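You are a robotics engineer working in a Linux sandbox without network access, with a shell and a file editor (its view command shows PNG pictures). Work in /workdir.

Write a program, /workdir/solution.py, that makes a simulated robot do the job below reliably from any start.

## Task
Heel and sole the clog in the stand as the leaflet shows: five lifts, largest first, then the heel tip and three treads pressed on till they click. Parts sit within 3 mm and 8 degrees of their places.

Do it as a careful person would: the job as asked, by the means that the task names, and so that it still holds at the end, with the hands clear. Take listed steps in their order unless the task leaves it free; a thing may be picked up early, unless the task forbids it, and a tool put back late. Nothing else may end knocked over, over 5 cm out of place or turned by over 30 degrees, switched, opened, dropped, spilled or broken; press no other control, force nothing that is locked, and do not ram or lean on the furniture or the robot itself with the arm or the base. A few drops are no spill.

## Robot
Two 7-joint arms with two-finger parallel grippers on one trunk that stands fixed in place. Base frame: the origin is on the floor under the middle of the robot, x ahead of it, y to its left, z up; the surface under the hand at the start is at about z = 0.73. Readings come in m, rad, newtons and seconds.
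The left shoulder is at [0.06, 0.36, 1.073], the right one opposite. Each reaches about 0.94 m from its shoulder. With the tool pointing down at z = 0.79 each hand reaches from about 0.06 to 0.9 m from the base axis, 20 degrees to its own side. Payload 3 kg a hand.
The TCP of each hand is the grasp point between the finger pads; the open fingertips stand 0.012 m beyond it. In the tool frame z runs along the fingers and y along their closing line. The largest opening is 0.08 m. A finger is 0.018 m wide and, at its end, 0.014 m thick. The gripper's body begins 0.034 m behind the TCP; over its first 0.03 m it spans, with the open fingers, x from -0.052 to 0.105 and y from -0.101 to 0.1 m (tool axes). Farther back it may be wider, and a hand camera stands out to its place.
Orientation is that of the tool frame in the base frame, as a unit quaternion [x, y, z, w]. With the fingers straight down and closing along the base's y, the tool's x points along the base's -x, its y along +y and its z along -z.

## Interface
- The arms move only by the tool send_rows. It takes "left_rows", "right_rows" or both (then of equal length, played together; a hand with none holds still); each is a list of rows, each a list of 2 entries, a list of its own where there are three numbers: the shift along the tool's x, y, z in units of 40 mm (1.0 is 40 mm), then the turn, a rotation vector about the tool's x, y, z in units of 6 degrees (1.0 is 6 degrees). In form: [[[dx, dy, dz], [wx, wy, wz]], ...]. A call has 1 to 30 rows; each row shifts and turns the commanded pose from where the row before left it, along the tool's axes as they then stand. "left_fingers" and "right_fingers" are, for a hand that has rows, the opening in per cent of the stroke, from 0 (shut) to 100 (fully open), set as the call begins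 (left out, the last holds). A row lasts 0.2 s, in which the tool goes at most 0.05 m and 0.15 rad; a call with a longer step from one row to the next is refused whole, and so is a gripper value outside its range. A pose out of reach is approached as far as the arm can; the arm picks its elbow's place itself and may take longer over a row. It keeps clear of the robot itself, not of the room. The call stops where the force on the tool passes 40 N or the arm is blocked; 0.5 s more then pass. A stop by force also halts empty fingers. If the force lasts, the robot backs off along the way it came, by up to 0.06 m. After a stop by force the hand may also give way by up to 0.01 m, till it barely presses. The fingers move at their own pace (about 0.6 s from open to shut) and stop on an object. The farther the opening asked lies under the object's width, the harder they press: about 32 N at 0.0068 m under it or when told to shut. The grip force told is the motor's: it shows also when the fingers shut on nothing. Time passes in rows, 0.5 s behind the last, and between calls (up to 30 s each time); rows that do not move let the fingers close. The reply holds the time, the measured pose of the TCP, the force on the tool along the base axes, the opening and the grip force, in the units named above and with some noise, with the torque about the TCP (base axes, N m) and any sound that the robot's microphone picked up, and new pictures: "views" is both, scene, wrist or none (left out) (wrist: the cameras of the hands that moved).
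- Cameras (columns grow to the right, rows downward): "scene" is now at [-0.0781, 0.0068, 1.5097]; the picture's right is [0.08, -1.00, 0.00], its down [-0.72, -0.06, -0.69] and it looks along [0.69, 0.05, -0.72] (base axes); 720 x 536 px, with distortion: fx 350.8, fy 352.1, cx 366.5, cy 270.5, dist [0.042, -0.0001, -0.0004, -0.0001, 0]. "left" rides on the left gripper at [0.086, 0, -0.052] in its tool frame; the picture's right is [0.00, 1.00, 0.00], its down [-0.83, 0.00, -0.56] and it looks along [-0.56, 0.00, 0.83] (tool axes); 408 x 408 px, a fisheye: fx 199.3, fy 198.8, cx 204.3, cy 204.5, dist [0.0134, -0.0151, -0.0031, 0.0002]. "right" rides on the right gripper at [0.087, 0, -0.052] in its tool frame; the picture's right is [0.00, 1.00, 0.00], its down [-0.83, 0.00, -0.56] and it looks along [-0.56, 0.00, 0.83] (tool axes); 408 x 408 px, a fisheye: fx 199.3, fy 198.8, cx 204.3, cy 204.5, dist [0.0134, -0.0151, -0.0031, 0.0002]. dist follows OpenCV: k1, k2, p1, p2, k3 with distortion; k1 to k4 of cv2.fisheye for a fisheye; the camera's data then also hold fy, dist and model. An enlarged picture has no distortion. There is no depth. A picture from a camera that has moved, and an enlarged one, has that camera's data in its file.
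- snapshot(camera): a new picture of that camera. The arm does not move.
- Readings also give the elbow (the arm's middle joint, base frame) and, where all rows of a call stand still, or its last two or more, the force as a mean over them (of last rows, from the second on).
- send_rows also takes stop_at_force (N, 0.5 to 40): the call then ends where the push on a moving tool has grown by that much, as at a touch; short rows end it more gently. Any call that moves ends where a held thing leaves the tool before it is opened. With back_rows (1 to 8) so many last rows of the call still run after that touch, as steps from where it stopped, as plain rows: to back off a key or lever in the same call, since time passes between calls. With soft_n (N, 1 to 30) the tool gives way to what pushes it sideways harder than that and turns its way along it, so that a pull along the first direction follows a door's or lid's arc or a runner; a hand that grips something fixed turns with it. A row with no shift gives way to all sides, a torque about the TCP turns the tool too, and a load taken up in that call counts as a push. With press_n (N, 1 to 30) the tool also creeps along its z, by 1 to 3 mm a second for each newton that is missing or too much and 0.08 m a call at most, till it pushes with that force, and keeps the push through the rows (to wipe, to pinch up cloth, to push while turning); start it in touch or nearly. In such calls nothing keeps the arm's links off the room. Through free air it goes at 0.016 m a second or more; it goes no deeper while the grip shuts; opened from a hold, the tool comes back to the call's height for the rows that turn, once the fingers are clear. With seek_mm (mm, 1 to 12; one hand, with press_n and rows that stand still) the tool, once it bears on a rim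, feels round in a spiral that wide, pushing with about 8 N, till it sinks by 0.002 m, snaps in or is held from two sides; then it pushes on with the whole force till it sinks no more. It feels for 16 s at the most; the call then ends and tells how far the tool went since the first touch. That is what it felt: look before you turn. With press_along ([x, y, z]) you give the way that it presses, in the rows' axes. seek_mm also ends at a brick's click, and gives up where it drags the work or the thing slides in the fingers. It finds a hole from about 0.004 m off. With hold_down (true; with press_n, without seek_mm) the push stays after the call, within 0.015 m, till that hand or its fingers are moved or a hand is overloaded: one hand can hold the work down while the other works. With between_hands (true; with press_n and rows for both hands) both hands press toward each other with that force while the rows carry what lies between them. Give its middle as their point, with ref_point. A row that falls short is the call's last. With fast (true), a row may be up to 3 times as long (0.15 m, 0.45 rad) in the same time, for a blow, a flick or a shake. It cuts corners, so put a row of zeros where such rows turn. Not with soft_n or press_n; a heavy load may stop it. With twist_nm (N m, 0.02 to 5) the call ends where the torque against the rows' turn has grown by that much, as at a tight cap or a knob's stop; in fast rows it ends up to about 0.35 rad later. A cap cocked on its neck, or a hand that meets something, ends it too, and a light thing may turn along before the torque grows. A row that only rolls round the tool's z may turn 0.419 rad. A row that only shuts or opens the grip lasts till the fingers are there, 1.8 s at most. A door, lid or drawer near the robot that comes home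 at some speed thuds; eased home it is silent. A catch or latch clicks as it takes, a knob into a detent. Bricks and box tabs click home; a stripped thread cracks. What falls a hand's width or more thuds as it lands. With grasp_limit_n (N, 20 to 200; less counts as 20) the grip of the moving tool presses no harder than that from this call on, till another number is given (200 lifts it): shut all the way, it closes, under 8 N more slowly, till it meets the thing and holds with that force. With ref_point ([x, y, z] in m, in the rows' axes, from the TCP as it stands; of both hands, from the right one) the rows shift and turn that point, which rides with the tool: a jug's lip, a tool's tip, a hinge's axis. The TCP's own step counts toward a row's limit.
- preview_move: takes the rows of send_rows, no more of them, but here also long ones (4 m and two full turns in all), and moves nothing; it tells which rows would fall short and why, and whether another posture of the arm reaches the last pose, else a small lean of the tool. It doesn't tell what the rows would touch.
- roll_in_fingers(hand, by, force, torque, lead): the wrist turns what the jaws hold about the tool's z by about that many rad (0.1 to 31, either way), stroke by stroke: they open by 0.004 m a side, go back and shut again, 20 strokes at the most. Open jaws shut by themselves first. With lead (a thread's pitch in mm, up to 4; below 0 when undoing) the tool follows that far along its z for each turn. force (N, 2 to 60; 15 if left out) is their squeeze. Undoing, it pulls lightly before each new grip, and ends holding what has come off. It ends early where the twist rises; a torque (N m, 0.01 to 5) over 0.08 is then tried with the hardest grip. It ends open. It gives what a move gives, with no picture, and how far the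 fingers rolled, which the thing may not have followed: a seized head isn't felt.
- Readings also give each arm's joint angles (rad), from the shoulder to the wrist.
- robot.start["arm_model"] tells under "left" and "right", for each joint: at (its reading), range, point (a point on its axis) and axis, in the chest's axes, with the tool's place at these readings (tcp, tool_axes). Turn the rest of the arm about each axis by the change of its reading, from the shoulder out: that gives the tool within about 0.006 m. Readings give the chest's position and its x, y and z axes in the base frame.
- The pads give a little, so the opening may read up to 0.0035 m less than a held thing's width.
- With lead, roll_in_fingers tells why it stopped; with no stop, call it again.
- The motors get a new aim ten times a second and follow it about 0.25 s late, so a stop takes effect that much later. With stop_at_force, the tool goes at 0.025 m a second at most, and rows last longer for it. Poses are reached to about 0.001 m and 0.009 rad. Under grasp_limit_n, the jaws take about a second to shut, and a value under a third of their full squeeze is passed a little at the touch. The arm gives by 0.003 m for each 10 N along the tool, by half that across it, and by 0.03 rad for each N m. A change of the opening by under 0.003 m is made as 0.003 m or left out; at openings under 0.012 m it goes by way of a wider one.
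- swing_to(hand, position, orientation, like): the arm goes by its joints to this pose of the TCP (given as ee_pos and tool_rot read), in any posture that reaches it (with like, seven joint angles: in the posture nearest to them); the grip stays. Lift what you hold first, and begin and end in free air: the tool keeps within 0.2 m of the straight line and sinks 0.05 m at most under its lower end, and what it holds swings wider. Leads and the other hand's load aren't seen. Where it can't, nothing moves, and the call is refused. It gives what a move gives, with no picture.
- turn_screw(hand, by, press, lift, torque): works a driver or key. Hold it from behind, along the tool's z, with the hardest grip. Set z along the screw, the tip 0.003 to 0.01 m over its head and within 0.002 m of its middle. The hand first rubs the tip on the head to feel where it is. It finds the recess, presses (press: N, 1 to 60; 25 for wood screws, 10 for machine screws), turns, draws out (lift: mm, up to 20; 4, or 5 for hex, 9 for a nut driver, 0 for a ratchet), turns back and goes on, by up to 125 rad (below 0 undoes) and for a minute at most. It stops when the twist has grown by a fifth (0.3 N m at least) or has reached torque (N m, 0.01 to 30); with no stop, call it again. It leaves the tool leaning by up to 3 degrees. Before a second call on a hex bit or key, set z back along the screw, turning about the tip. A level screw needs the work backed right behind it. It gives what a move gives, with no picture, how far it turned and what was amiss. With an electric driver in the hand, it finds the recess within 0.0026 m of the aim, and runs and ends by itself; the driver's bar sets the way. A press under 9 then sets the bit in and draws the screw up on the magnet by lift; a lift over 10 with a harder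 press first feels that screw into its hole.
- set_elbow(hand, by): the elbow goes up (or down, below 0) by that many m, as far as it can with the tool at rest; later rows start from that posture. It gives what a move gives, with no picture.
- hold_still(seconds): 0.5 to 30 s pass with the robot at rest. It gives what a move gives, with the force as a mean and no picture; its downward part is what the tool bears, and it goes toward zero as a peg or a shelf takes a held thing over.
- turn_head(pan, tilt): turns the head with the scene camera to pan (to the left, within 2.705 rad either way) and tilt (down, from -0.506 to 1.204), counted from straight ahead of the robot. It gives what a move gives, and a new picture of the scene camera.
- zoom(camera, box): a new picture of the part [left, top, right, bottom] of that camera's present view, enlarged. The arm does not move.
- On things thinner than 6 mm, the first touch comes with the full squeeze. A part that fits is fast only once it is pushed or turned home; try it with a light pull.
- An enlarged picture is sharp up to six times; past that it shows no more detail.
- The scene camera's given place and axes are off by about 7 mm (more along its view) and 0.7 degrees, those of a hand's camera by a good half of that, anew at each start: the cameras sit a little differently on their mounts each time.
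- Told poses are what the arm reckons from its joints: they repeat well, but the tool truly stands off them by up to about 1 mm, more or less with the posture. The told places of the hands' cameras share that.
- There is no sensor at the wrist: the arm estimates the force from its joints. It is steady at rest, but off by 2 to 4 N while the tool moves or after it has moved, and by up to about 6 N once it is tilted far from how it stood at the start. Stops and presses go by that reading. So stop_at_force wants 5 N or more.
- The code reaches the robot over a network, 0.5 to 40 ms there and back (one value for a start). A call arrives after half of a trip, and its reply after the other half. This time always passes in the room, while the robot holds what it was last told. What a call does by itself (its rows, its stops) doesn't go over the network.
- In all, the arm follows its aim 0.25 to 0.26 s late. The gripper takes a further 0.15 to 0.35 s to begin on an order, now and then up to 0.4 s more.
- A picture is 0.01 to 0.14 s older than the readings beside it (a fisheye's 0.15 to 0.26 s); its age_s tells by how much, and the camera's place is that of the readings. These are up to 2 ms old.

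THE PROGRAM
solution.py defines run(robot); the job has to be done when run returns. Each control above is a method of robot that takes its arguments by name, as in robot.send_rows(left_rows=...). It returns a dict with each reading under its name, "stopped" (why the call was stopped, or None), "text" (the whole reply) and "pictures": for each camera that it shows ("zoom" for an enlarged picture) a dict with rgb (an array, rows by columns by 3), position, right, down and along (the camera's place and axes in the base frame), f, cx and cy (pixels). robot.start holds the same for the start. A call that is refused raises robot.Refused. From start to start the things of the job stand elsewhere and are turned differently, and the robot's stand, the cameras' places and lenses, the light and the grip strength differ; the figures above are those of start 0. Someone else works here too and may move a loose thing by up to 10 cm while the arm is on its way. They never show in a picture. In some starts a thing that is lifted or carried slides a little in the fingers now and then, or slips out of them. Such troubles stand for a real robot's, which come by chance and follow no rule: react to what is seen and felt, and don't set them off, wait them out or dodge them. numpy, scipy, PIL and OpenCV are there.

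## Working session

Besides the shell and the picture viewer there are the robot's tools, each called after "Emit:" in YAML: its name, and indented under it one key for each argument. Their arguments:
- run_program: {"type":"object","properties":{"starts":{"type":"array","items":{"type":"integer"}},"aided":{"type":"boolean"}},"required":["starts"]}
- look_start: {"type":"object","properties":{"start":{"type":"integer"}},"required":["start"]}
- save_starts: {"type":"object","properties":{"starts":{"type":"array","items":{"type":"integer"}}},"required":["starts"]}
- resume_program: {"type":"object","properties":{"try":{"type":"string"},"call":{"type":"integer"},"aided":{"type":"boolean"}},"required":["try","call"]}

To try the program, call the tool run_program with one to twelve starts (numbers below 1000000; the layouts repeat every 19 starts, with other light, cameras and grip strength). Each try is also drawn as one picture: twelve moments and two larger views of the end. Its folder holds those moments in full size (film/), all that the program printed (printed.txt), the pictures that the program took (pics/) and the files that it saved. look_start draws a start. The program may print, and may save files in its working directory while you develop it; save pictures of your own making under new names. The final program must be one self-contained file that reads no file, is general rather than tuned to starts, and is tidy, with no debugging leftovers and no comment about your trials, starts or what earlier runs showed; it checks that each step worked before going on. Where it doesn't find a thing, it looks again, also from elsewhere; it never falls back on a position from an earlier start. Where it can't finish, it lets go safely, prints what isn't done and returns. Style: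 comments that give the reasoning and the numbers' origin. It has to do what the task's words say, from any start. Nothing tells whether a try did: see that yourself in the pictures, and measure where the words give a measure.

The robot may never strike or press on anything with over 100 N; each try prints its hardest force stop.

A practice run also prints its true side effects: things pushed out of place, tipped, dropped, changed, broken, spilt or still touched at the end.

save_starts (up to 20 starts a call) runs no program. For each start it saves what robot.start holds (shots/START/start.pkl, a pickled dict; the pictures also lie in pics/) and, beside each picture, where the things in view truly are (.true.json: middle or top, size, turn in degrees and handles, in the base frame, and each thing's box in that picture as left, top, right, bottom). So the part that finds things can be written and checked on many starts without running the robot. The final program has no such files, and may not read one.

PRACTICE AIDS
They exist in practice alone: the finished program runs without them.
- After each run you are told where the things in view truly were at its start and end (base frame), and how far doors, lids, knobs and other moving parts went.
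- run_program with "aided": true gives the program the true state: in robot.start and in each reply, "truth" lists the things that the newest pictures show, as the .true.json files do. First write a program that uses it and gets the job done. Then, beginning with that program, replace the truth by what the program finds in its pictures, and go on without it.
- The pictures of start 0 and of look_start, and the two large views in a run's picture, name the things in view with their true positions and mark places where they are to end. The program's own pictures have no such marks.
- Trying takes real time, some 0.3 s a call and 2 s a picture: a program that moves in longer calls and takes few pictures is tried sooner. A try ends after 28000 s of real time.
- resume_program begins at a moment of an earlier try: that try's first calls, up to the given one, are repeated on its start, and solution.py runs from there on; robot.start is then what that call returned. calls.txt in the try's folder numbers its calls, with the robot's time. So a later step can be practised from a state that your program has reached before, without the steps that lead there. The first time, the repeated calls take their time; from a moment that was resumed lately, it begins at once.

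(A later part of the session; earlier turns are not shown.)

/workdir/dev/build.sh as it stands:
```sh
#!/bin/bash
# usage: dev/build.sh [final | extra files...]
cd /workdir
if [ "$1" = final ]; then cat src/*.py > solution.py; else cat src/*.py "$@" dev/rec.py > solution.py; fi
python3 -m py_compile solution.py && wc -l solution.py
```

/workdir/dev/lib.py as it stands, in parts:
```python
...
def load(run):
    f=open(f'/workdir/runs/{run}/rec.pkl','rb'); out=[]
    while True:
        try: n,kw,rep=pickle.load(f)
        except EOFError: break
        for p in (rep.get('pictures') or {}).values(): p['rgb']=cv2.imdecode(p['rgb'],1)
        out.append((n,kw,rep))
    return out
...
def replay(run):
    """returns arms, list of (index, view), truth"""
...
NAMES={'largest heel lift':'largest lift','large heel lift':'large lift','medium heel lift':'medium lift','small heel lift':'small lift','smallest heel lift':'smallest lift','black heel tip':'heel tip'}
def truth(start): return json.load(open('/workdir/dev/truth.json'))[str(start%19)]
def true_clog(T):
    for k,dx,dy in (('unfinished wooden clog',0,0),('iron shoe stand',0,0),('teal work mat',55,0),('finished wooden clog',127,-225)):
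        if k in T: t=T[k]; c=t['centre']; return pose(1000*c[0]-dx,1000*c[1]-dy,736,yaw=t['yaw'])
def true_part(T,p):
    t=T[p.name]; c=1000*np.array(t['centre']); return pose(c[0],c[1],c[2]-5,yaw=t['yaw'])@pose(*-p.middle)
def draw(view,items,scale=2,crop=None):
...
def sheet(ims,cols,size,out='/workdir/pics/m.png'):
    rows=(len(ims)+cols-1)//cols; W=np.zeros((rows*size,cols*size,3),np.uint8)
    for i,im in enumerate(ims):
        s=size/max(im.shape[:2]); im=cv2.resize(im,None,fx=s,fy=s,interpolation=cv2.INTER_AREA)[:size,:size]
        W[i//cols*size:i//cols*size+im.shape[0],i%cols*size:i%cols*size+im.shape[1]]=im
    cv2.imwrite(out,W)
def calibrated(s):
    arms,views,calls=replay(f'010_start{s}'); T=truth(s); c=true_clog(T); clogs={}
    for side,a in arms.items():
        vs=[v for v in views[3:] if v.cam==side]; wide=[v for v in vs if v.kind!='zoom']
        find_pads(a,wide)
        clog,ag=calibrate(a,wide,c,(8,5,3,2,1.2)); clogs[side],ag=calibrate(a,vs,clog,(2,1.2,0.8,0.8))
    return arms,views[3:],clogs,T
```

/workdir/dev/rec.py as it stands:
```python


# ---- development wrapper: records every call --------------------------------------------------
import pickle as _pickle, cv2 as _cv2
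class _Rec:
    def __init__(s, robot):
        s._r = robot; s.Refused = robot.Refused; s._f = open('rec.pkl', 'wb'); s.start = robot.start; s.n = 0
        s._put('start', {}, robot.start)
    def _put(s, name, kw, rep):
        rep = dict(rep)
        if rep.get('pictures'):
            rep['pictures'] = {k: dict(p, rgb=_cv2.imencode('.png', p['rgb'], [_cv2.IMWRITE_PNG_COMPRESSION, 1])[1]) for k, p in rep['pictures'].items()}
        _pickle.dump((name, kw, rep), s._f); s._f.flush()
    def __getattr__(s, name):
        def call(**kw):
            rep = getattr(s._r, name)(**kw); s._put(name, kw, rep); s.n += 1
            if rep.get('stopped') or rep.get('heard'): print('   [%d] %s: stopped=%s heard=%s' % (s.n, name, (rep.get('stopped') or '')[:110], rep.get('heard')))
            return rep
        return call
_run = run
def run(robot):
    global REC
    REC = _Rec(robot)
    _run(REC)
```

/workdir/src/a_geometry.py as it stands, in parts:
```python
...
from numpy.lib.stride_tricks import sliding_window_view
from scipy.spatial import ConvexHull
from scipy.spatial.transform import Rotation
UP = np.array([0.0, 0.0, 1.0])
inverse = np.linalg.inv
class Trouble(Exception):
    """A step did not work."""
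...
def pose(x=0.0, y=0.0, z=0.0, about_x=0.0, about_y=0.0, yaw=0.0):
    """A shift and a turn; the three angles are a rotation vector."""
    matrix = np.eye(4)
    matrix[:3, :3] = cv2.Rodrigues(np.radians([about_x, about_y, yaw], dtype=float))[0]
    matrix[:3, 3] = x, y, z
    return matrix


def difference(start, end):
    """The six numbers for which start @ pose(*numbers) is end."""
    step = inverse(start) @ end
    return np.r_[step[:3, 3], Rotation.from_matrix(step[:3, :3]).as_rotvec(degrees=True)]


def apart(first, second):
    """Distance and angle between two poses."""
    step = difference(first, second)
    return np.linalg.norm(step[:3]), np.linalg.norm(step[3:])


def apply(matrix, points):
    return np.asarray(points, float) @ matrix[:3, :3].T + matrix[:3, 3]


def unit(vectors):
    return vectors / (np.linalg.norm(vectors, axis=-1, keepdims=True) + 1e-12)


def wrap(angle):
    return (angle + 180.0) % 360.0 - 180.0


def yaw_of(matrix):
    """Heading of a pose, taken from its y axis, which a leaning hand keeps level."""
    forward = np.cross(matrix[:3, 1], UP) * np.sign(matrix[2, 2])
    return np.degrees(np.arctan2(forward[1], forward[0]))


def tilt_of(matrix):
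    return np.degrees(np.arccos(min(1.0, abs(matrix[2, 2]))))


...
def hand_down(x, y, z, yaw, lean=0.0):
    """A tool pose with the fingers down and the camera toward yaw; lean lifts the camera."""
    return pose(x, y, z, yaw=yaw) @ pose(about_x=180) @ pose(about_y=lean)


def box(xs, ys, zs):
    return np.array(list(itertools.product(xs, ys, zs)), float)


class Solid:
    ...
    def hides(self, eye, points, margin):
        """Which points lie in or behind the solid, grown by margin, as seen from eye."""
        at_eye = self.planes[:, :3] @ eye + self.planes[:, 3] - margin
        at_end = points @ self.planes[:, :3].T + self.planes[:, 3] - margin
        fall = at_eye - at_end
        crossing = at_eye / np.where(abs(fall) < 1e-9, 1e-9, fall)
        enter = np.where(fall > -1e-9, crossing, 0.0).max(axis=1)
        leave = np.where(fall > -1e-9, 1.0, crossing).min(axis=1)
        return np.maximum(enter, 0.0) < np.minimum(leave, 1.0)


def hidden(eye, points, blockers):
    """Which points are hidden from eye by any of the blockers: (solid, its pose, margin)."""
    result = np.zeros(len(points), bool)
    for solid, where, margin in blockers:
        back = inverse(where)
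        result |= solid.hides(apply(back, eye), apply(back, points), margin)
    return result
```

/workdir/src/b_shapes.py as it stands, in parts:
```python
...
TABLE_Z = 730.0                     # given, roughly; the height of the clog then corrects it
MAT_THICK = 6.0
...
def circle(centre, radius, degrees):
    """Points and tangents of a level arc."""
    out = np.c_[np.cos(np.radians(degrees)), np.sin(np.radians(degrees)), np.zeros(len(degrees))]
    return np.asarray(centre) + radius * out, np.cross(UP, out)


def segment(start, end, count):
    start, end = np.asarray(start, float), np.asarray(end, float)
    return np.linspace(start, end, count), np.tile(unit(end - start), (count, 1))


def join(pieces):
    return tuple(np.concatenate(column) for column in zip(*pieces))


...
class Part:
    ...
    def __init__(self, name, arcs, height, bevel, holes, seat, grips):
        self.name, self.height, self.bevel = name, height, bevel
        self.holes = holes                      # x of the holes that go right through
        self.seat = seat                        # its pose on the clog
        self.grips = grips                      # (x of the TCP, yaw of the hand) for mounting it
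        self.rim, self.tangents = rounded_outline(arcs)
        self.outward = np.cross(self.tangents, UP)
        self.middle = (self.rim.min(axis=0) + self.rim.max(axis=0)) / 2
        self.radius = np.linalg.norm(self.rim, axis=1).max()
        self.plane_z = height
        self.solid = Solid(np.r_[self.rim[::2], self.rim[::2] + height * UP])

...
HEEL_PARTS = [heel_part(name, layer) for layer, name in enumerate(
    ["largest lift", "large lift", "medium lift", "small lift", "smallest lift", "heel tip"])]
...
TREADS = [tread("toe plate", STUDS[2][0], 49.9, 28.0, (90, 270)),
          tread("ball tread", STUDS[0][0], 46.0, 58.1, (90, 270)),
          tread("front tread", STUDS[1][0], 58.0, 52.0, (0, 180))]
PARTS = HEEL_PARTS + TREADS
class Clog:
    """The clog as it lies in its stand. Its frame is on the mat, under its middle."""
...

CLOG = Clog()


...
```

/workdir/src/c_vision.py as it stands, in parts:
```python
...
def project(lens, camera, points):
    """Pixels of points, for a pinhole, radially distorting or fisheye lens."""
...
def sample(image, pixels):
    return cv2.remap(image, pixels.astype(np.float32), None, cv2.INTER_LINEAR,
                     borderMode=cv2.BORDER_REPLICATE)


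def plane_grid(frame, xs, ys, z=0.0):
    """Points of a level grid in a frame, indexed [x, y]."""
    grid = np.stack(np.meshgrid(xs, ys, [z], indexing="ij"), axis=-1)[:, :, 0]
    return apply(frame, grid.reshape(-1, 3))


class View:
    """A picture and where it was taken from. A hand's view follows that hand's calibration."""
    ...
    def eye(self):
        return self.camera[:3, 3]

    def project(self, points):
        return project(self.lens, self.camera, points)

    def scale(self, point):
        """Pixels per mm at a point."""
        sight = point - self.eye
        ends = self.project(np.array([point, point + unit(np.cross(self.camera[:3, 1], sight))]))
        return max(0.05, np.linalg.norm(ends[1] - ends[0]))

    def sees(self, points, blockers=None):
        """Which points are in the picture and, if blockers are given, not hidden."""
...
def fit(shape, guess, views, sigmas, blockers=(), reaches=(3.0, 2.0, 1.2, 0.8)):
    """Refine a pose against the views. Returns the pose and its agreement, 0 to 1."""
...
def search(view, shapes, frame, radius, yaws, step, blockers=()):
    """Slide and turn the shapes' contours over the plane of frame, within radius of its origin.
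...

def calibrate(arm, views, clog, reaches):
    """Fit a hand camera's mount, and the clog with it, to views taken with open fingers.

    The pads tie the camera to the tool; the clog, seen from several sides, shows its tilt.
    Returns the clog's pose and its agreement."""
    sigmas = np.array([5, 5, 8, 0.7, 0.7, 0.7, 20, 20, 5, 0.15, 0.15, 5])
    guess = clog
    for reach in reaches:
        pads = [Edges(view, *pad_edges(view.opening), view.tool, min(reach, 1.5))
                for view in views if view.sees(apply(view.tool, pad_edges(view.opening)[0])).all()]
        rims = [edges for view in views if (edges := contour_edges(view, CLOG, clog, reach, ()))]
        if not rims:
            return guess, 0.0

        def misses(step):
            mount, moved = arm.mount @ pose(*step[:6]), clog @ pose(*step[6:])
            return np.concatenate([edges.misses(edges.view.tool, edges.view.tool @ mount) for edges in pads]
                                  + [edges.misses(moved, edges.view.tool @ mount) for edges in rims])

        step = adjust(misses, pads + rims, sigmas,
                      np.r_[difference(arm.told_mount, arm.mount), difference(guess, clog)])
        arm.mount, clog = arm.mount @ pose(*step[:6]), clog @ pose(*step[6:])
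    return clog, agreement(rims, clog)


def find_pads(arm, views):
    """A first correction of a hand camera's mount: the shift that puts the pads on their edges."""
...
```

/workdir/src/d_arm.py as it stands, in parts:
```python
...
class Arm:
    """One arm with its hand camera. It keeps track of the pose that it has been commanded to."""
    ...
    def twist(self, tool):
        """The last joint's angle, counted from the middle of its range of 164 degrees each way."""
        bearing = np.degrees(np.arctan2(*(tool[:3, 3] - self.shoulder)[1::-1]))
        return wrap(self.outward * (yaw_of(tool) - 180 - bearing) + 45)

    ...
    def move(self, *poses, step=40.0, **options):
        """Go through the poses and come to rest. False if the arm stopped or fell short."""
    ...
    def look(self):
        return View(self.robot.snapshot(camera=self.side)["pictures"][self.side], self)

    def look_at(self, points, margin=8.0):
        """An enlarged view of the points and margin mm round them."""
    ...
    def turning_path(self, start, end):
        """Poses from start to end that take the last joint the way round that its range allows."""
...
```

View /workdir/pics/m.png

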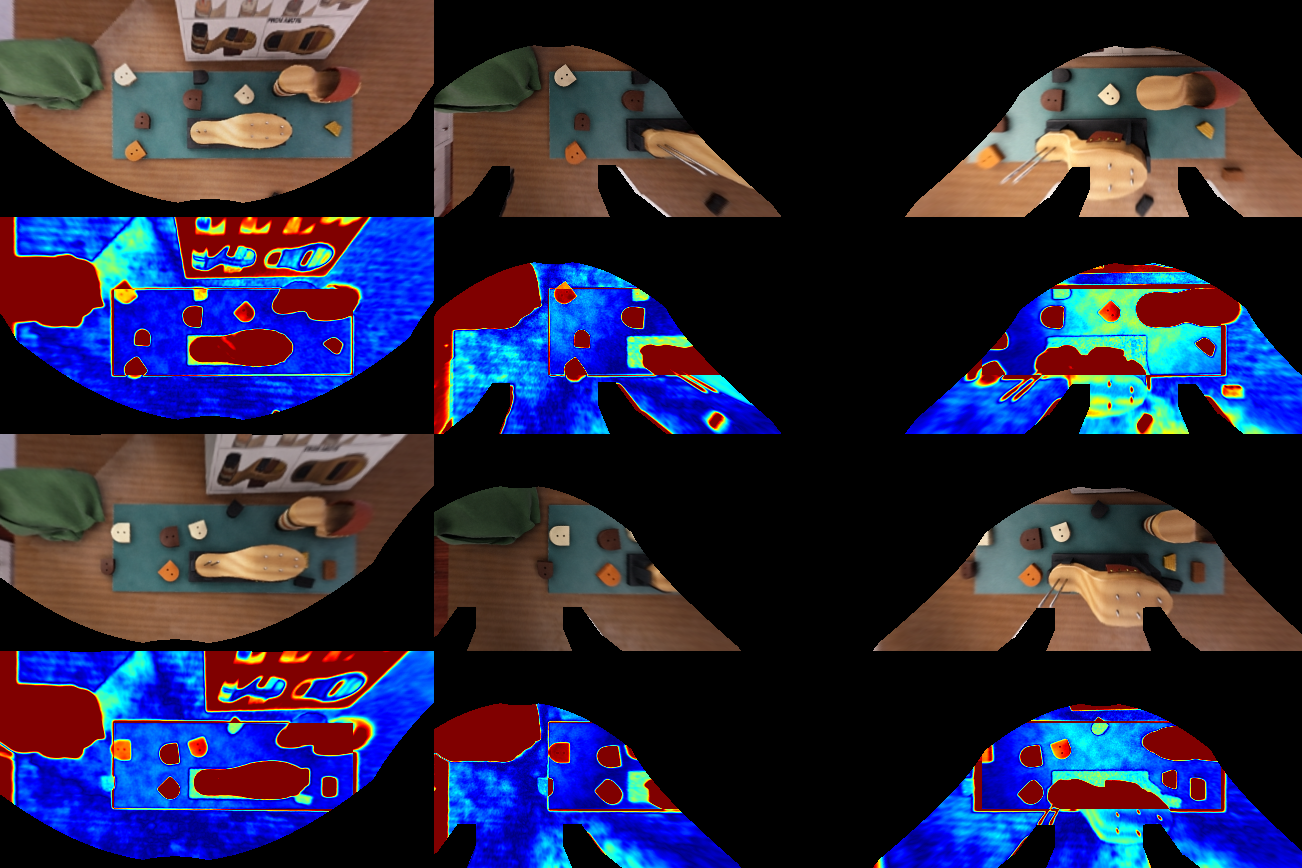

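```bash
cd /workdir && python3 - <<'EOF'
s=open('src/a_geometry.py').read()
s=s.replace("from scipy.spatial import ConvexHull","from scipy.optimize import linear_sum_assignment\nfrom scipy.spatial import ConvexHull")
s=s.replace('''        return np.maximum(enter, 0.0) < np.minimum(leave, 1.0)
''','''        return np.maximum(enter, 0.0) < np.minimum(leave, 1.0)

    def top(self, where, places):
        """Height of the solid, set at where, over some places (x, y); 0 beside it."""
        planes = self.planes @ inverse(where)
        rising = np.where(abs(planes[:, 2]) < 1e-4, 1e-4, planes[:, 2])
        heights = -(places @ planes[:, :2].T + planes[:, 3]) / rising
        top = heights[:, rising > 0].min(axis=1)
        return np.where(top >= heights[:, rising < 0].max(axis=1), top, 0.0)
''')
open('src/a_geometry.py','w').write(s)
s=open('src/b_shapes.py').read()
s=s.replace('''CLOG = Clog()
''','''class Mat:
    """The work mat. Its frame is in the middle of its top, with x across it."""

    half = np.array([130.0, 360.0])

    def __init__(self):
        corners = np.array([(1, -1, 0), (1, 1, 0), (-1, 1, 0), (-1, -1, 0)]) * np.r_[self.half, 0]
        self.rim, self.tangents = join([segment(start, end, int(np.linalg.norm(end - start) / 8))
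                                        for start, end in zip(corners, np.roll(corners, -1, axis=0))])

    def contour(self, eye):
        facing = np.sum((eye - self.rim) * np.cross(self.tangents, UP), axis=1) > 0
        return self.rim - MAT_THICK * np.outer(facing, UP), self.tangents

    def beyond(self, where, points):
        """How far points lie outside the mat; below 0 on it."""
        return (abs(apply(inverse(where), points)[:, :2]) - self.half).max(axis=1)


CLOG, MAT = Clog(), Mat()
''')
s=s.replace('''        self.radius = np.linalg.norm(self.rim, axis=1).max()
''','''        moments = cv2.moments(self.rim[:, :2].astype(np.float32))
        self.centroid = np.array([moments["m10"] / moments["m00"], 0.0, 0.0])
        self.radius = np.linalg.norm(self.rim, axis=1).max()
''')
open('src/b_shapes.py','w').write(s)
EOF
cat > src/e_bench.py <<'EOF'


# ---------------------------------------------------------------------------------------------
# The bench: where the mat, the clog and the parts are, and how high everything stands
# ---------------------------------------------------------------------------------------------

CELL = 2.5
GRID_X, GRID_Y = np.arange(150, 1150, CELL), np.arange(-850, 850, CELL)
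GRID = plane_grid(np.eye(4), GRID_X, GRID_Y, TABLE_Z + MAT_THICK / 2)
GRID_SHAPE = (len(GRID_X), len(GRID_Y))

SEEN = 0.5                          # agreement from which a thing counts as seen; chance gives 0.3
LYING = (10, 10, 2.0, 3, 3, 10)     # how far a part may lie off a guess: x, y, z and three turns


def disc(radius):
    return cv2.getStructuringElement(cv2.MORPH_ELLIPSE, (2 * int(round(radius / CELL)) + 1,) * 2)


def on_grid(view):
    """A view's colours where it would see the bare bench."""
    return sample(view.lab, view.project(GRID).reshape(*GRID_SHAPE, 2))


def find_mat(view):
    """Roughly, the rectangle that is most teal inside and least around; None if there is none."""
    lab = on_grid(view)
    teal = (lab[..., 1] < -2.0) & (lab[..., 2] < 8) & view.sees(GRID).reshape(GRID_SHAPE)
    inner = tuple((2 * MAT.half[::-1] / CELL).astype(int))
    outer = tuple(((2 * MAT.half[::-1] + 80) / CELL).astype(int))
    best = (0.25, None)
    for yaw in range(-90, 90, 3):
        turn = cv2.getRotationMatrix2D((len(GRID_Y) / 2, len(GRID_X) / 2), -yaw, 1)
        turned = cv2.warpAffine(teal.astype(np.float32), turn, GRID_SHAPE[::-1])
        within, around = (cv2.boxFilter(turned, -1, size, normalize=False, borderType=cv2.BORDER_CONSTANT)
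                          for size in (inner, outer))
        _, score, _, cell = cv2.minMaxLoc((1.5 * within - 0.5 * around) / np.prod(inner))
        if score > best[0]:
            column, row = cv2.invertAffineTransform(turn) @ [*cell, 1]
            best = (score, pose(GRID_X[0] + row * CELL, GRID_Y[0] + column * CELL, TABLE_Z + MAT_THICK, yaw=yaw))
    return best[1]


class Bench:
    """All that is known of the bench."""

    def __init__(self):
        self.mat = self.clog = None
        self.loose = {}                         # part: its pose
        self.mounted = []
        self.bare = np.zeros(GRID_SHAPE, bool)  # seen to be empty, or to bear a known thing
        self.pale = np.zeros(GRID_SHAPE, bool)

    def ground(self, points):
        return self.mat[2, 3] - MAT_THICK * (MAT.beyond(self.mat, points) > 0)

    def rest(self, part, where, nudge=0.0):
        """How a part lies at this place and heading: flat, or from the mat's edge to the table.

        It rests on the facet, under its weight, of the hull of the ground below its rim. With
        nudge, its weight is taken to act that much farther from the mat's edge."""
        flat = pose(*where[:2, 3], yaw=yaw_of(where))
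        rim, weight = apply(flat, part.rim), apply(flat, part.centroid)
        rim[:, 2] = self.ground(rim)
        weight[:2] += nudge * unit(np.sum((rim - weight)[:, :2] * (rim[:, 2:].mean() - rim[:, 2:]), axis=0))
        planes = ConvexHull(np.r_[rim, [weight]]).equations
        planes = planes[planes[:, 2] > 0.5]
        plane = planes[np.argmin(-(planes @ [*weight[:2], 0, 1]) / planes[:, 2])]
        height = -(plane @ [*where[:2, 3], 0, 1]) / plane[2]
        return pose(*where[:2, 3], height, *np.degrees(np.cross(UP, plane[:3]))) @ pose(yaw=yaw_of(where))

    def work_solids(self):
        return [(solid, self.clog) for solid in CLOG.body + CLOG.stand] \
            + [(part.solid, self.clog @ part.seat) for part in self.mounted]

    def blockers(self):
        return [(solid, where, 2.0) for solid, where in self.work_solids()]

    # -- finding things ------------------------------------------------------------------------

    def find_clog(self, arm, views):
        """Search the mat for the clog, lying along it or else any way, and calibrate on it."""
        uncalibrated = arm.mount
        tiles = plane_grid(self.mat, np.arange(-120, 121, 60), np.arange(-300, 301, 60))
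        along = [yaw_of(self.mat) + side + off for side in (90, -90) for off in range(-9, 10, 3)]
        for yaws, view in itertools.product((along, range(0, 360, 3)), views):
            hits = [search(view, [CLOG], pose(*tile), 30, yaws, 3.0)[0] for tile in tiles]
            for _, _, guess in sorted(hits, key=lambda hit: -hit[0])[:3]:
                arm.mount = uncalibrated
                self.clog, score = calibrate(arm, views, guess)
                if score > 0.6:
                    return
        raise Trouble("the clog is not to be seen")

    def best_views(self, views, place, count):
        """The views that show a place largest, most from above and least hidden."""
        ring = circle(place + 5 * UP, 35, np.arange(0, 360, 30))[0]
        blockers = self.blockers()
        worth = [view.sees(ring, blockers).mean() ** 2 * view.scale(place) * unit(view.eye - place)[2] ** 2
                 for view in views]
        return [views[index] for index in np.argsort(worth)[::-1][:count] if worth[index] > 0.08]

    def match(self, part, views, near, radius):
        """The best fit of a part lying within radius of a pose: (pose, agreement)."""
        blockers = self.blockers()
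        hits = search(views[0], [part], self.rest(part, near), radius, range(0, 360, 10), 1.5, blockers)
        # A tread looks much the same either way round, and a part that is about to tip over the
        # mat's edge may lie flat or not.
        turned = next(hit for hit in hits if apart(hit[2], hits[0][2])[1] > 150)
        guesses = []
        for (score, _, where), nudge in itertools.product((hits[0], turned), (-4, 4)):
            guess = self.rest(part, where, nudge)
            if score > hits[0][0] - 0.15 and all(apart(guess, other)[1] > 2 for other in guesses):
                guesses.append(guess)
        return max((fit(part, guess, views, LYING, blockers) for guess in guesses), key=lambda result: result[1])

    def find_parts(self, views, centre, half):
        """Look for the parts whose place is unknown within half (x, y) of a pose."""
        wanted = [part for part in PARTS if part not in self.loose and part not in self.mounted]
        # A search forgives 2 mm, so at first two of the heel parts can stand for all six.
        shapes = list({part if part in TREADS else HEEL_PARTS[1 + HEEL_PARTS.index(part) // 3 * 3]: None
                       for part in wanted})
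        hits = []
        for tile in plane_grid(centre, *(np.arange(-reach, reach + 1, 60) for reach in half)):
            tile[2] = self.ground(tile[None])[0]
            for view in self.best_views(views, tile, 2):
                hits += search(view, shapes, pose(*tile), 30, range(0, 360, 12), 2.0, self.blockers())[:20]
        spots = []
        for _, _, where in sorted(hits, key=lambda hit: -hit[0]):
            if len(spots) < 2 * len(wanted) + 4 and all(
                    apart(where, other)[0] > 25 for other in spots + list(self.loose.values())):
                spots.append(where)
        results = []
        for spot in spots:
            best = self.best_views(views, spot[:3, 3], 3)
            results.append([self.match(part, best, spot, 12) if best else (spot, 0.0) for part in wanted])
        self.debug = (spots, wanted, results)
        scores = np.array([[score for _, score in row] for row in results]).reshape(-1, len(wanted))
        for row, column in zip(*linear_sum_assignment(scores, maximize=True)):
            if scores[row, column] > SEEN - 0.1:
                self.loose[wanted[column]] = results[row][column][0]
EOF
python3 - <<'EOF'
s=open('/workdir/src/c_vision.py').read()
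s=s.replace("def calibrate(arm, views, clog, reaches):","def calibrate(arm, views, clog):").replace("    guess = clog\n    for reach in reaches:\n        pads","    guess = clog\n    for reach in (8, 5, 3, 2, 1.2, 1.2):\n        pads")
open('/workdir/src/c_vision.py','w').write(s)
s=open('/workdir/dev/lib.py').read()
s=s.replace("clog,ag=calibrate(a,wide,c,(8,5,3,2,1.2)); clogs[side],ag=calibrate(a,vs,clog,(2,1.2,0.8,0.8))","clogs[side],ag=calibrate(a,wide,c)")
open('/workdir/dev/lib.py','w').write(s)
EOF
cat > dev/t3.py <<'EOF'
import sys; sys.path.insert(0,'/workdir/dev')
from lib import *
for s in range(19):
    st=pickle.load(open(f'shots/{s}/start.pkl','rb')); c=true_clog(truth(s)); t=time.time()
    m=find_mat(View(st['pictures']['scene']))
    print(s,None if m is None else np.round(difference(pose(*c[:3,3])@pose(55),m)[[0,1,5]]).tolist(),end='; ')
print(time.time()-t)
EOF
python3 dev/t3.py
cat > dev/t4.py <<'EOF'
import sys; sys.path.insert(0,'/workdir/dev')
from lib import *
for s in map(int,sys.argv[1:]):
    arms,views,calls=replay(f'010_start{s}'); T=truth(s); c=true_clog(T)
    b=Bench(); b.mat=find_mat(views[0]); t=time.time()
    wide={k:[v for v in views[3:] if v.kind!='zoom' and v.cam==k] for k in arms}
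    for k,a in arms.items(): find_pads(a,wide[k])
    b.find_clog(arms['left'],wide['left']); calibrate(arms['right'],wide['right'],b.clog)
    allv=wide['left']+wide['right']
    b.mat,ag=fit(MAT,b.mat,allv,(20,20,.5,.02,.02,5),b.blockers(),(25,12,6,3,2))
    t1=time.time()
    b.find_parts(allv,b.mat,(300,480))
    print(s,'mat',difference(pose(*c[:3,3])@pose(55),b.mat)[[0,1,2,5]],'%.2f'%ag,'t %.0f %.0f'%(t1-t,time.time()-t1))
    spots,wanted,res=b.debug; sc=np.array([[x[1] for x in r] for r in res])
    for j,p in enumerate(wanted):
        tp=true_part(T,p); i=np.argmin([apart(tp,q)[0] for q in spots])
        others=np.delete(sc[i],j).max(); false=max(sc[k,j] for k in range(len(spots)) if all(apart(spots[k],true_part(T,q))[0]>20 for q in PARTS))
        if p not in b.loose: print('   MISSING',p.name,'%.2f'%sc[i,j],apart(tp,spots[i])); continue
        w=b.loose[p]; d=w[:3,3]-tp[:3,3]; dy=wrap(yaw_of(w)-yaw_of(tp))
        bad=np.linalg.norm(d)>3 or abs(dy)>4 or abs(tilt_of(w)-T[p.name]['tilt'])>3 or sc[i,j]<others+.1 or sc[i,j]<.6 or false>.4
        if bad: print('   %-13s'%p.name,d,'yaw %.1f tilt %.1f/%d'%(dy,tilt_of(w),T[p.name]['tilt']),'ag %.2f other %.2f false %.2f'%(sc[i,j],others,false))
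EOF
export OMP_NUM_THREADS=1; python3 dev/t4.py 0 1 2 3 7 > /tmp/a & python3 dev/t4.py 8 10 11 14 17 > /tmp/b; wait; cat /tmp/a /tmp/b
```

```text
0 [-5.0, -5.0, 0.0]; 1 [18.0, 2.0, 0.0]; 2 [0.0, 2.0, 0.0]; 3 [25.0, 8.0, 0.0]; 4 [8.0, 5.0, 0.0]; 5 [-20.0, 5.0, 0.0]; 6 [32.0, 12.0, 0.0]; 7 [0.0, 8.0, 0.0]; 8 [0.0, 0.0, 0.0]; 9 [15.0, 2.0, 0.0]; 10 [15.0, 0.0, 0.0]; 11 [-15.0, -8.0, 0.0]; 12 [8.0, 10.0, 0.0]; 13 [2.0, 15.0, 0.0]; 14 [8.0, -2.0, 0.0]; 15 [-8.0, -5.0, 0.0]; 16 [-2.0, 2.0, 0.0]; 17 [10.0, 2.0, 0.0]; 18 [2.0, -2.0, 0.0]; 0.15090394020080566
0 mat [-0.7   0.06 -1.38 -0.04] 0.72 t 2 34
   largest lift  [-0.71  0.09 -0.93] yaw 0.3 tilt 0.6/0 ag 0.89 other 0.72 false 0.52
   large lift    [ 0.93 -0.08  0.35] yaw 0.4 tilt 9.7/9 ag 0.93 other 0.64 false 0.52
   medium lift   [ 0.3   0.04 -0.04] yaw -0.1 tilt 1.3/0 ag 0.90 other 0.66 false 0.52
   small lift    [-0.4   0.09 -0.62] yaw 0.3 tilt 2.3/0 ag 0.86 other 0.60 false 0.61
   smallest lift [-0.78 -0.19  0.1 ] yaw 0.1 tilt 0.3/0 ag 0.90 other 0.68 false 0.59
   heel tip      [-0.93  0.18 -1.4 ] yaw 0.8 tilt 0.7/0 ag 0.93 other 0.61 false 0.61
   toe plate     [-0.45 -0.68 -0.26] yaw 0.5 tilt 4.2/0 ag 0.72 other 0.50 false 0.57
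   ball tread    [-1.12 -0.41 -0.85] yaw -0.3 tilt 6.4/7 ag 0.99 other 0.80 false 0.59
   front tread   [-1.24  0.28 -0.78] yaw 0.2 tilt 12.4/0 ag 0.62 other 0.69 false 0.52
1 mat [ 1.08 -0.19 -0.98  0.06] 0.76 t 2 32
   largest lift  [ 1.28 -0.31  1.35] yaw -0.3 tilt 1.9/0 ag 0.73 other 0.72 false 0.54
   large lift    [ 0.59 -0.91  1.06] yaw 0.3 tilt 3.3/0 ag 0.81 other 0.73 false 0.55
   medium lift   [ 0.67 -0.73  0.5 ] yaw -0.8 tilt 0.9/0 ag 0.89 other 0.63 false 0.53
   small lift    [ 0.48 -0.24  2.03] yaw 0.1 tilt 2.4/0 ag 0.74 other 0.61 false 0.54
   smallest lift [ 0.75 -0.43 -0.23] yaw -0.5 tilt 1.1/0 ag 0.93 other 0.69 false 0.54
   heel tip      [ 0.78 -0.71  0.88] yaw 0.5 tilt 2.1/0 ag 0.89 other 0.48 false 0.60
   toe plate     [1.07 1.13 1.11] yaw 0.6 tilt 10.6/0 ag 0.63 other 0.51 false 0.61
   ball tread    [ 1.62  0.73 -1.43] yaw 0.1 tilt 1.3/0 ag 0.97 other 0.78 false 0.61
   front tread   [ 1.48  1.73 -0.44] yaw 0.8 tilt 13.0/10 ag 0.77 other 0.78 false 0.59
2 mat [ 0.22  0.17 -1.31 -0.04] 0.75 t 2 33
   largest lift  [-0.06  0.36  0.32] yaw 0.6 tilt 0.3/0 ag 0.90 other 0.71 false 0.49
   large lift    [ 0.   -1.49  1.24] yaw 0.5 tilt 10.5/9 ag 0.90 other 0.67 false 0.49
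   medium lift   [0.28 0.91 0.29] yaw 0.6 tilt 2.8/0 ag 0.86 other 0.65 false 0.49
   small lift    [-0.22  0.01 -0.63] yaw -0.6 tilt 1.0/0 ag 0.89 other 0.66 false 0.44
   smallest lift [0.68 0.28 0.42] yaw 0.3 tilt 7.5/8 ag 0.85 other 0.61 false 0.51
   heel tip      [ 67.95 182.6   -8.71] yaw -150.1 tilt 15.8/0 ag 0.41 other 0.44 false 0.52
   toe plate     [0.57 0.87 1.62] yaw -0.3 tilt 15.7/0 ag 0.71 other 0.53 false 0.56
   ball tread    [-0.13  1.41 -2.04] yaw -0.1 tilt 7.9/8 ag 0.91 other 0.79 false 0.65
   front tread   [-0.2  -0.22 -1.8 ] yaw -0.5 tilt 1.4/0 ag 0.83 other 0.68 false 0.62
3 mat [32.88 -0.76 -2.44  0.73] 0.34 t 2 36
   largest lift  [-0.72 -0.2  -0.79] yaw 0.5 tilt 0.4/0 ag 0.77 other 0.68 false 0.59
   large lift    [-1.22 -1.84  1.  ] yaw -0.3 tilt 6.7/0 ag 0.82 other 0.74 false 0.57
   medium lift   [-0.81 -1.43  0.74] yaw -1.0 tilt 4.5/0 ag 0.81 other 0.72 false 0.63
   small lift    [-0.34  1.7   1.68] yaw 1.0 tilt 2.3/0 ag 0.88 other 0.61 false 0.73
   smallest lift [-1.26 -1.54 -0.54] yaw 0.5 tilt 0.3/0 ag 0.91 other 0.73 false 0.68
   heel tip      [142.51   8.66  -8.01] yaw -178.1 tilt 10.6/0 ag 0.37 other 0.58 false 0.69
   toe plate     [374.46 150.15  -8.35] yaw 16.2 tilt 2.7/0 ag 0.75 other 0.51 false 0.88
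   ball tread    [442.28 133.17  -0.03] yaw 128.4 tilt 6.3/0 ag 0.82 other 0.84 false 0.69
   front tread   [-0.79 -1.55 -1.96] yaw -0.1 tilt 0.9/0 ag 0.84 other 0.82 false 0.63
7 mat [ 0.06 -0.88 -1.51 -0.05] 0.73 t 2 37
   largest lift  [-0.85 -1.42 -1.5 ] yaw -0.5 tilt 0.9/0 ag 0.89 other 0.64 false 0.49
   large lift    [ 0.02 -0.69 -0.57] yaw 0.4 tilt 2.2/0 ag 0.90 other 0.72 false 0.48
   medium lift   [-0.1  -1.74 -0.6 ] yaw -0.7 tilt 1.0/0 ag 0.99 other 0.69 false 0.47
   small lift    [-0.22 -2.7   3.05] yaw -0.1 tilt 2.7/0 ag 0.86 other 0.67 false 0.49
   smallest lift [ 0.63 -1.96 -1.89] yaw 0.4 tilt 0.5/0 ag 0.96 other 0.64 false 0.57
   heel tip      [-0.9  -0.58  3.5 ] yaw -0.8 tilt 2.8/0 ag 0.81 other 0.48 false 0.57
   toe plate     [-0.62  2.1   2.89] yaw 0.0 tilt 11.8/0 ag 0.79 other 0.59 false 0.60
   ball tread    [-0.49  0.49 -0.24] yaw 0.8 tilt 0.9/0 ag 0.96 other 0.77 false 0.63
   front tread   [-0.48 -0.23 -1.27] yaw 0.2 tilt 11.0/8 ag 0.68 other 0.68 false 0.64
8 mat [-0.18  0.54 -1.53  0.08] 0.79 t 2 34
   largest lift  [-0.05  0.92 -0.6 ] yaw -0.4 tilt 3.6/0 ag 0.76 other 0.73 false 0.47
   large lift    [-0.63  0.69 -0.29] yaw 0.4 tilt 2.3/0 ag 0.89 other 0.61 false 0.50
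   medium lift   [-0.93  0.99 -0.53] yaw -0.6 tilt 0.8/0 ag 0.90 other 0.62 false 0.55
   small lift    [-0.33  1.32  0.45] yaw 0.2 tilt 2.0/0 ag 0.88 other 0.73 false 0.54
   smallest lift [-1.02  1.44 -2.05] yaw 0.3 tilt 2.9/0 ag 0.84 other 0.69 false 0.54
   heel tip      [ 93.93 -37.01   5.79] yaw -31.9 tilt 11.6/0 ag 0.48 other 0.53 false 0.59
   toe plate     [-0.12  1.17  0.01] yaw -4.3 tilt 24.7/16 ag 0.65 other 0.51 false 0.54
   ball tread    [ 0.41 -0.02 -3.03] yaw 0.0 tilt 5.6/0 ag 0.91 other 0.82 false 0.59
   front tread   [-0.56  0.21 -1.68] yaw -0.4 tilt 3.5/0 ag 0.76 other 0.69 false 0.61
10 mat [ 0.02 -0.74 -1.17  0.03] 0.74 t 2 31
   largest lift  [ 0.85  0.3  -0.3 ] yaw -0.1 tilt 1.0/0 ag 0.84 other 0.72 false 0.50
   large lift    [ 0.35  0.06 -1.97] yaw 0.3 tilt 0.8/0 ag 0.84 other 0.66 false 0.48
   medium lift   [ 0.02 -0.01 -1.24] yaw -0.5 tilt 0.5/0 ag 0.87 other 0.59 false 0.56
   small lift    [0.7  0.39 0.2 ] yaw 0.9 tilt 2.3/0 ag 0.74 other 0.69 false 0.52
   smallest lift [ 0.49 -0.3  -2.83] yaw 0.1 tilt 1.3/0 ag 0.92 other 0.73 false 0.53
   heel tip      [189.02 235.51  -9.16] yaw -17.5 tilt 7.3/0 ag 0.38 other 0.61 false 0.59
   toe plate     [2.16 0.5  0.68] yaw -1.4 tilt 23.8/23 ag 0.85 other 0.64 false 0.56
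   ball tread    [ 0.82 -0.4  -0.28] yaw -0.8 tilt 1.3/0 ag 0.97 other 0.90 false 0.61
   front tread   [ 0.37 -0.46 -0.49] yaw -0.1 tilt 1.9/0 ag 0.90 other 0.83 false 0.63
11 mat [-0.09 -0.56 -1.4   0.01] 0.76 t 2 32
   largest lift  [ 0.2   0.46 -1.02] yaw 0.1 tilt 0.9/0 ag 0.91 other 0.70 false 0.54
   large lift    [0.34 0.47 0.92] yaw 0.2 tilt 9.7/9 ag 0.85 other 0.60 false 0.52
   medium lift   [-0.97 -0.58  0.49] yaw -0.4 tilt 1.7/0 ag 0.85 other 0.77 false 0.52
   small lift    [-0.26  0.41  0.43] yaw 0.2 tilt 1.1/0 ag 0.87 other 0.68 false 0.47
   smallest lift [-0.45  0.38 -1.13] yaw 0.1 tilt 0.6/0 ag 0.84 other 0.74 false 0.51
   heel tip      [-0.03 -0.11 -0.83] yaw -0.0 tilt 1.5/0 ag 0.84 other 0.55 false 0.61
   toe plate     [-1.01 -0.52  0.63] yaw -0.2 tilt 6.3/0 ag 0.93 other 0.81 false 0.55
   ball tread    [ 1.41  0.61 -2.68] yaw -0.5 tilt 7.6/12 ag 0.70 other 0.55 false 0.63
   front tread   [ 0.74 -0.67 -0.67] yaw 1.0 tilt 7.7/8 ag 0.80 other 0.66 false 0.66
14 mat [-0.02 -0.63 -1.62  0.04] 0.67 t 2 35
   largest lift  [-1.14 -0.07  0.01] yaw -0.2 tilt 3.3/0 ag 0.84 other 0.72 false 0.44
   large lift    [ 0.56  0.35 -0.26] yaw -2.7 tilt 5.5/0 ag 0.63 other 0.64 false 0.48
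   medium lift   [-0.08 -0.95  0.94] yaw 0.2 tilt 3.0/0 ag 0.87 other 0.69 false 0.51
   small lift    [-0.51  0.31  1.65] yaw 0.6 tilt 0.1/0 ag 0.83 other 0.66 false 0.51
   smallest lift [ 0.66 -1.03 -1.22] yaw -1.1 tilt 10.2/11 ag 0.81 other 0.63 false 0.53
   heel tip      [ 37.77  59.72 -10.88] yaw -52.0 tilt 29.7/0 ag 0.52 other 0.56 false 0.52
   toe plate     [-1.46  0.11 -0.65] yaw 0.4 tilt 7.5/0 ag 0.67 other 0.52 false 0.53
   ball tread    [-0.1   0.01 -2.15] yaw 0.2 tilt 0.8/0 ag 0.97 other 0.80 false 0.60
   front tread   [-0.14 -0.04 -1.73] yaw 1.2 tilt 7.1/0 ag 0.85 other 0.81 false 0.62
17 mat [-0.13  0.29 -1.42 -0.11] 0.64 t 2 35
   largest lift  [ 0.98  0.23 -1.12] yaw 0.4 tilt 0.6/0 ag 0.58 other 0.49 false 0.52
   large lift    [ 0.36 -0.12  1.03] yaw 0.3 tilt 9.2/8 ag 0.94 other 0.71 false 0.53
   medium lift   [ 0.83  0.51 -1.27] yaw -0.2 tilt 14.8/9 ag 0.76 other 0.61 false 0.50
   small lift    [0.43 0.04 0.59] yaw -0.8 tilt 2.2/0 ag 0.69 other 0.60 false 0.53
   smallest lift [-0.41  1.48 -1.69] yaw 1.3 tilt 0.5/0 ag 0.72 other 0.69 false 0.53
   heel tip      [137.02  87.72 -10.72] yaw 122.3 tilt 16.8/0 ag 0.22 other 0.29 false 0.67
   toe plate     [-1.05  0.14 -0.91] yaw 1.7 tilt 7.6/0 ag 0.67 other 0.47 false 0.64
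   ball tread    [-0.08  0.4  -2.28] yaw 0.0 tilt 2.2/0 ag 0.99 other 0.82 false 0.66
   front tread   [-0.63  0.5  -1.11] yaw -0.7 tilt 0.5/0 ag 0.93 other 0.82 false 0.69
```

```bash
cd /workdir && cat > dev/e7.py <<'EOF'


def run(robot):
    T={t['name']:t for t in robot.start['truth']}
    arms=[Arm(robot,'left'),Arm(robot,'right')]
    def go(a,t): a.move(*a.turning_path(a.aim,t))
    for a in arms: go(a,hand_down(380,480*a.outward,1000,180))
    a=arms[1]; x,y=1000*np.array(T['unfinished wooden clog']['centre'][:2]); x+=55
    for dx,dy,z,yaw in((-60,60,1040,180),(-150,130,950,180),(-150,360,950,180),(-10,360,950,0),(-10,110,950,0)):
        go(a,hand_down(x+dx,y-dy,z,yaw)); a.look()
    for n in ('toe plate','ball tread','front tread'):
        c=1000*np.array(T[n]['centre'])
        for yaw,back,z in ((0,0,860),(0,70,860),(270,0,860),(180,0,860),(180,-40,860),(225,0,860)):
            t=hand_down(c[0],c[1],z,yaw)@pose(x=-back)
            if abs(a.twist(t))>155: continue
            go(a,t); a.look_at(c+box((-30,30),(-30,30),(0,)),2)
    go(a,hand_down(380,-480,1000,180))
EOF
dev/build.sh dev/e7.py
```

```text
907 solution.py
```

Emit:
run_program:
  starts: [14]
  aided: true

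```text
start 14: the program ran to its end; ended at 68 s after 49 calls; force stops 0; side effects: none; picture: runs/011_start14/film.png
truly, at the start (base frame, m): largest heel lift middle [0.66, 0.173, 0.741], turned -82.0 degrees; large heel lift middle [0.671, 0.313, 0.741], turned -90.0 degrees; medium heel lift middle [0.557, 0.169, 0.741], turned 45.0 degrees; small heel lift middle [0.679, 0.088, 0.741], turned 19.0 degrees; smallest heel lift middle [0.572, 0.352, 0.739], turned 1.0 degrees; black heel tip middle [0.741, -0.015, 0.741], turned -37.0 degrees; ball tread middle [0.533, -0.221, 0.741], turned -11.0 degrees; front tread middle [0.569, -0.296, 0.741], turned -90.0 degrees; toe plate middle [0.598, -0.214, 0.741], turned 89.0 degrees; finished wooden clog middle [0.702, -0.245, 0.778], turned -90.0 degrees; unfinished wooden clog middle [0.575, -0.02, 0.792], turned -90.0 degrees; iron shoe stand middle [0.575, -0.02, 0.774], turned -90.0 degrees; green shorts middle [0.746, 0.512, 0.763], its own corners (two of the hem, then the upper outer ends) [[0.7, 0.523, 0.731], [0.709, 0.394, 0.731], [0.814, 0.394, 0.736], [0.839, 0.543, 0.732]], the middle of its top edge [0.766, 0.437, 0.731], 18% lying open; clog leaflet middle [0.896, -0.143, 0.863], turned -88.0 degrees; teal work mat middle [0.63, -0.02, 0.733], turned -90.0 degrees
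truly, at the end (base frame, m): largest heel lift middle [0.66, 0.173, 0.741], turned -82.0 degrees; large heel lift middle [0.671, 0.313, 0.741], turned -90.0 degrees; medium heel lift middle [0.557, 0.169, 0.741], turned 45.0 degrees; small heel lift middle [0.679, 0.088, 0.741], turned 19.0 degrees; smallest heel lift middle [0.572, 0.352, 0.739], turned 1.0 degrees; black heel tip middle [0.741, -0.015, 0.741], turned -37.0 degrees; ball tread middle [0.533, -0.221, 0.741], turned -11.0 degrees; front tread middle [0.569, -0.296, 0.741], turned -90.0 degrees; toe plate middle [0.598, -0.214, 0.741], turned 89.0 degrees; green shorts middle [0.746, 0.512, 0.763], its own corners (two of the hem, then the upper outer ends) [[0.7, 0.523, 0.731], [0.709, 0.394, 0.731], [0.814, 0.394, 0.736], [0.839, 0.543, 0.732]], the middle of its top edge [0.766, 0.437, 0.731], 18% lying open
```

```bash
cd /workdir && cat > dev/t5.py <<'EOF'
import sys; sys.path.insert(0,'/workdir/dev')
from lib import *
arms,views,calls=replay('011_start14'); T=truth(14); c=true_clog(T); a=arms['right']
wide=[v for v in views[3:] if v.kind!='zoom']; zs=[v for v in views[3:] if v.kind=='zoom']
find_pads(a,wide); clog,ag=calibrate(a,wide,c); print(difference(c,clog),ag,len(zs))
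ims=[]; n=len(zs)//3
for k,p in enumerate(TREADS):
    vs=zs[k*n:k*n+n]; w,ag=fit(p,true_part(T,p),vs,(3,3,1,.2,.2,3)); print(p.name,difference(true_part(T,p),w),ag)
    ims+=[draw(v,[(p,w,(0,0,255))],2) for v in vs[:4]]
sheet(ims,4,400)
EOF
python3 dev/t5.py
```

```text
[-0.34 -0.75 -0.49  0.1   0.25  0.37] 0.8062694947349744 18
toe plate [ 0.21  0.14  0.24 -0.1   0.06  0.57] 0.6296907620333145
ball tread [-0.15  0.15  0.46 -0.09 -0.07  0.32] 0.693193674438115
front tread [-0.28 -0.2   0.04 -0.03 -0.14  0.72] 0.6514850419932754
```

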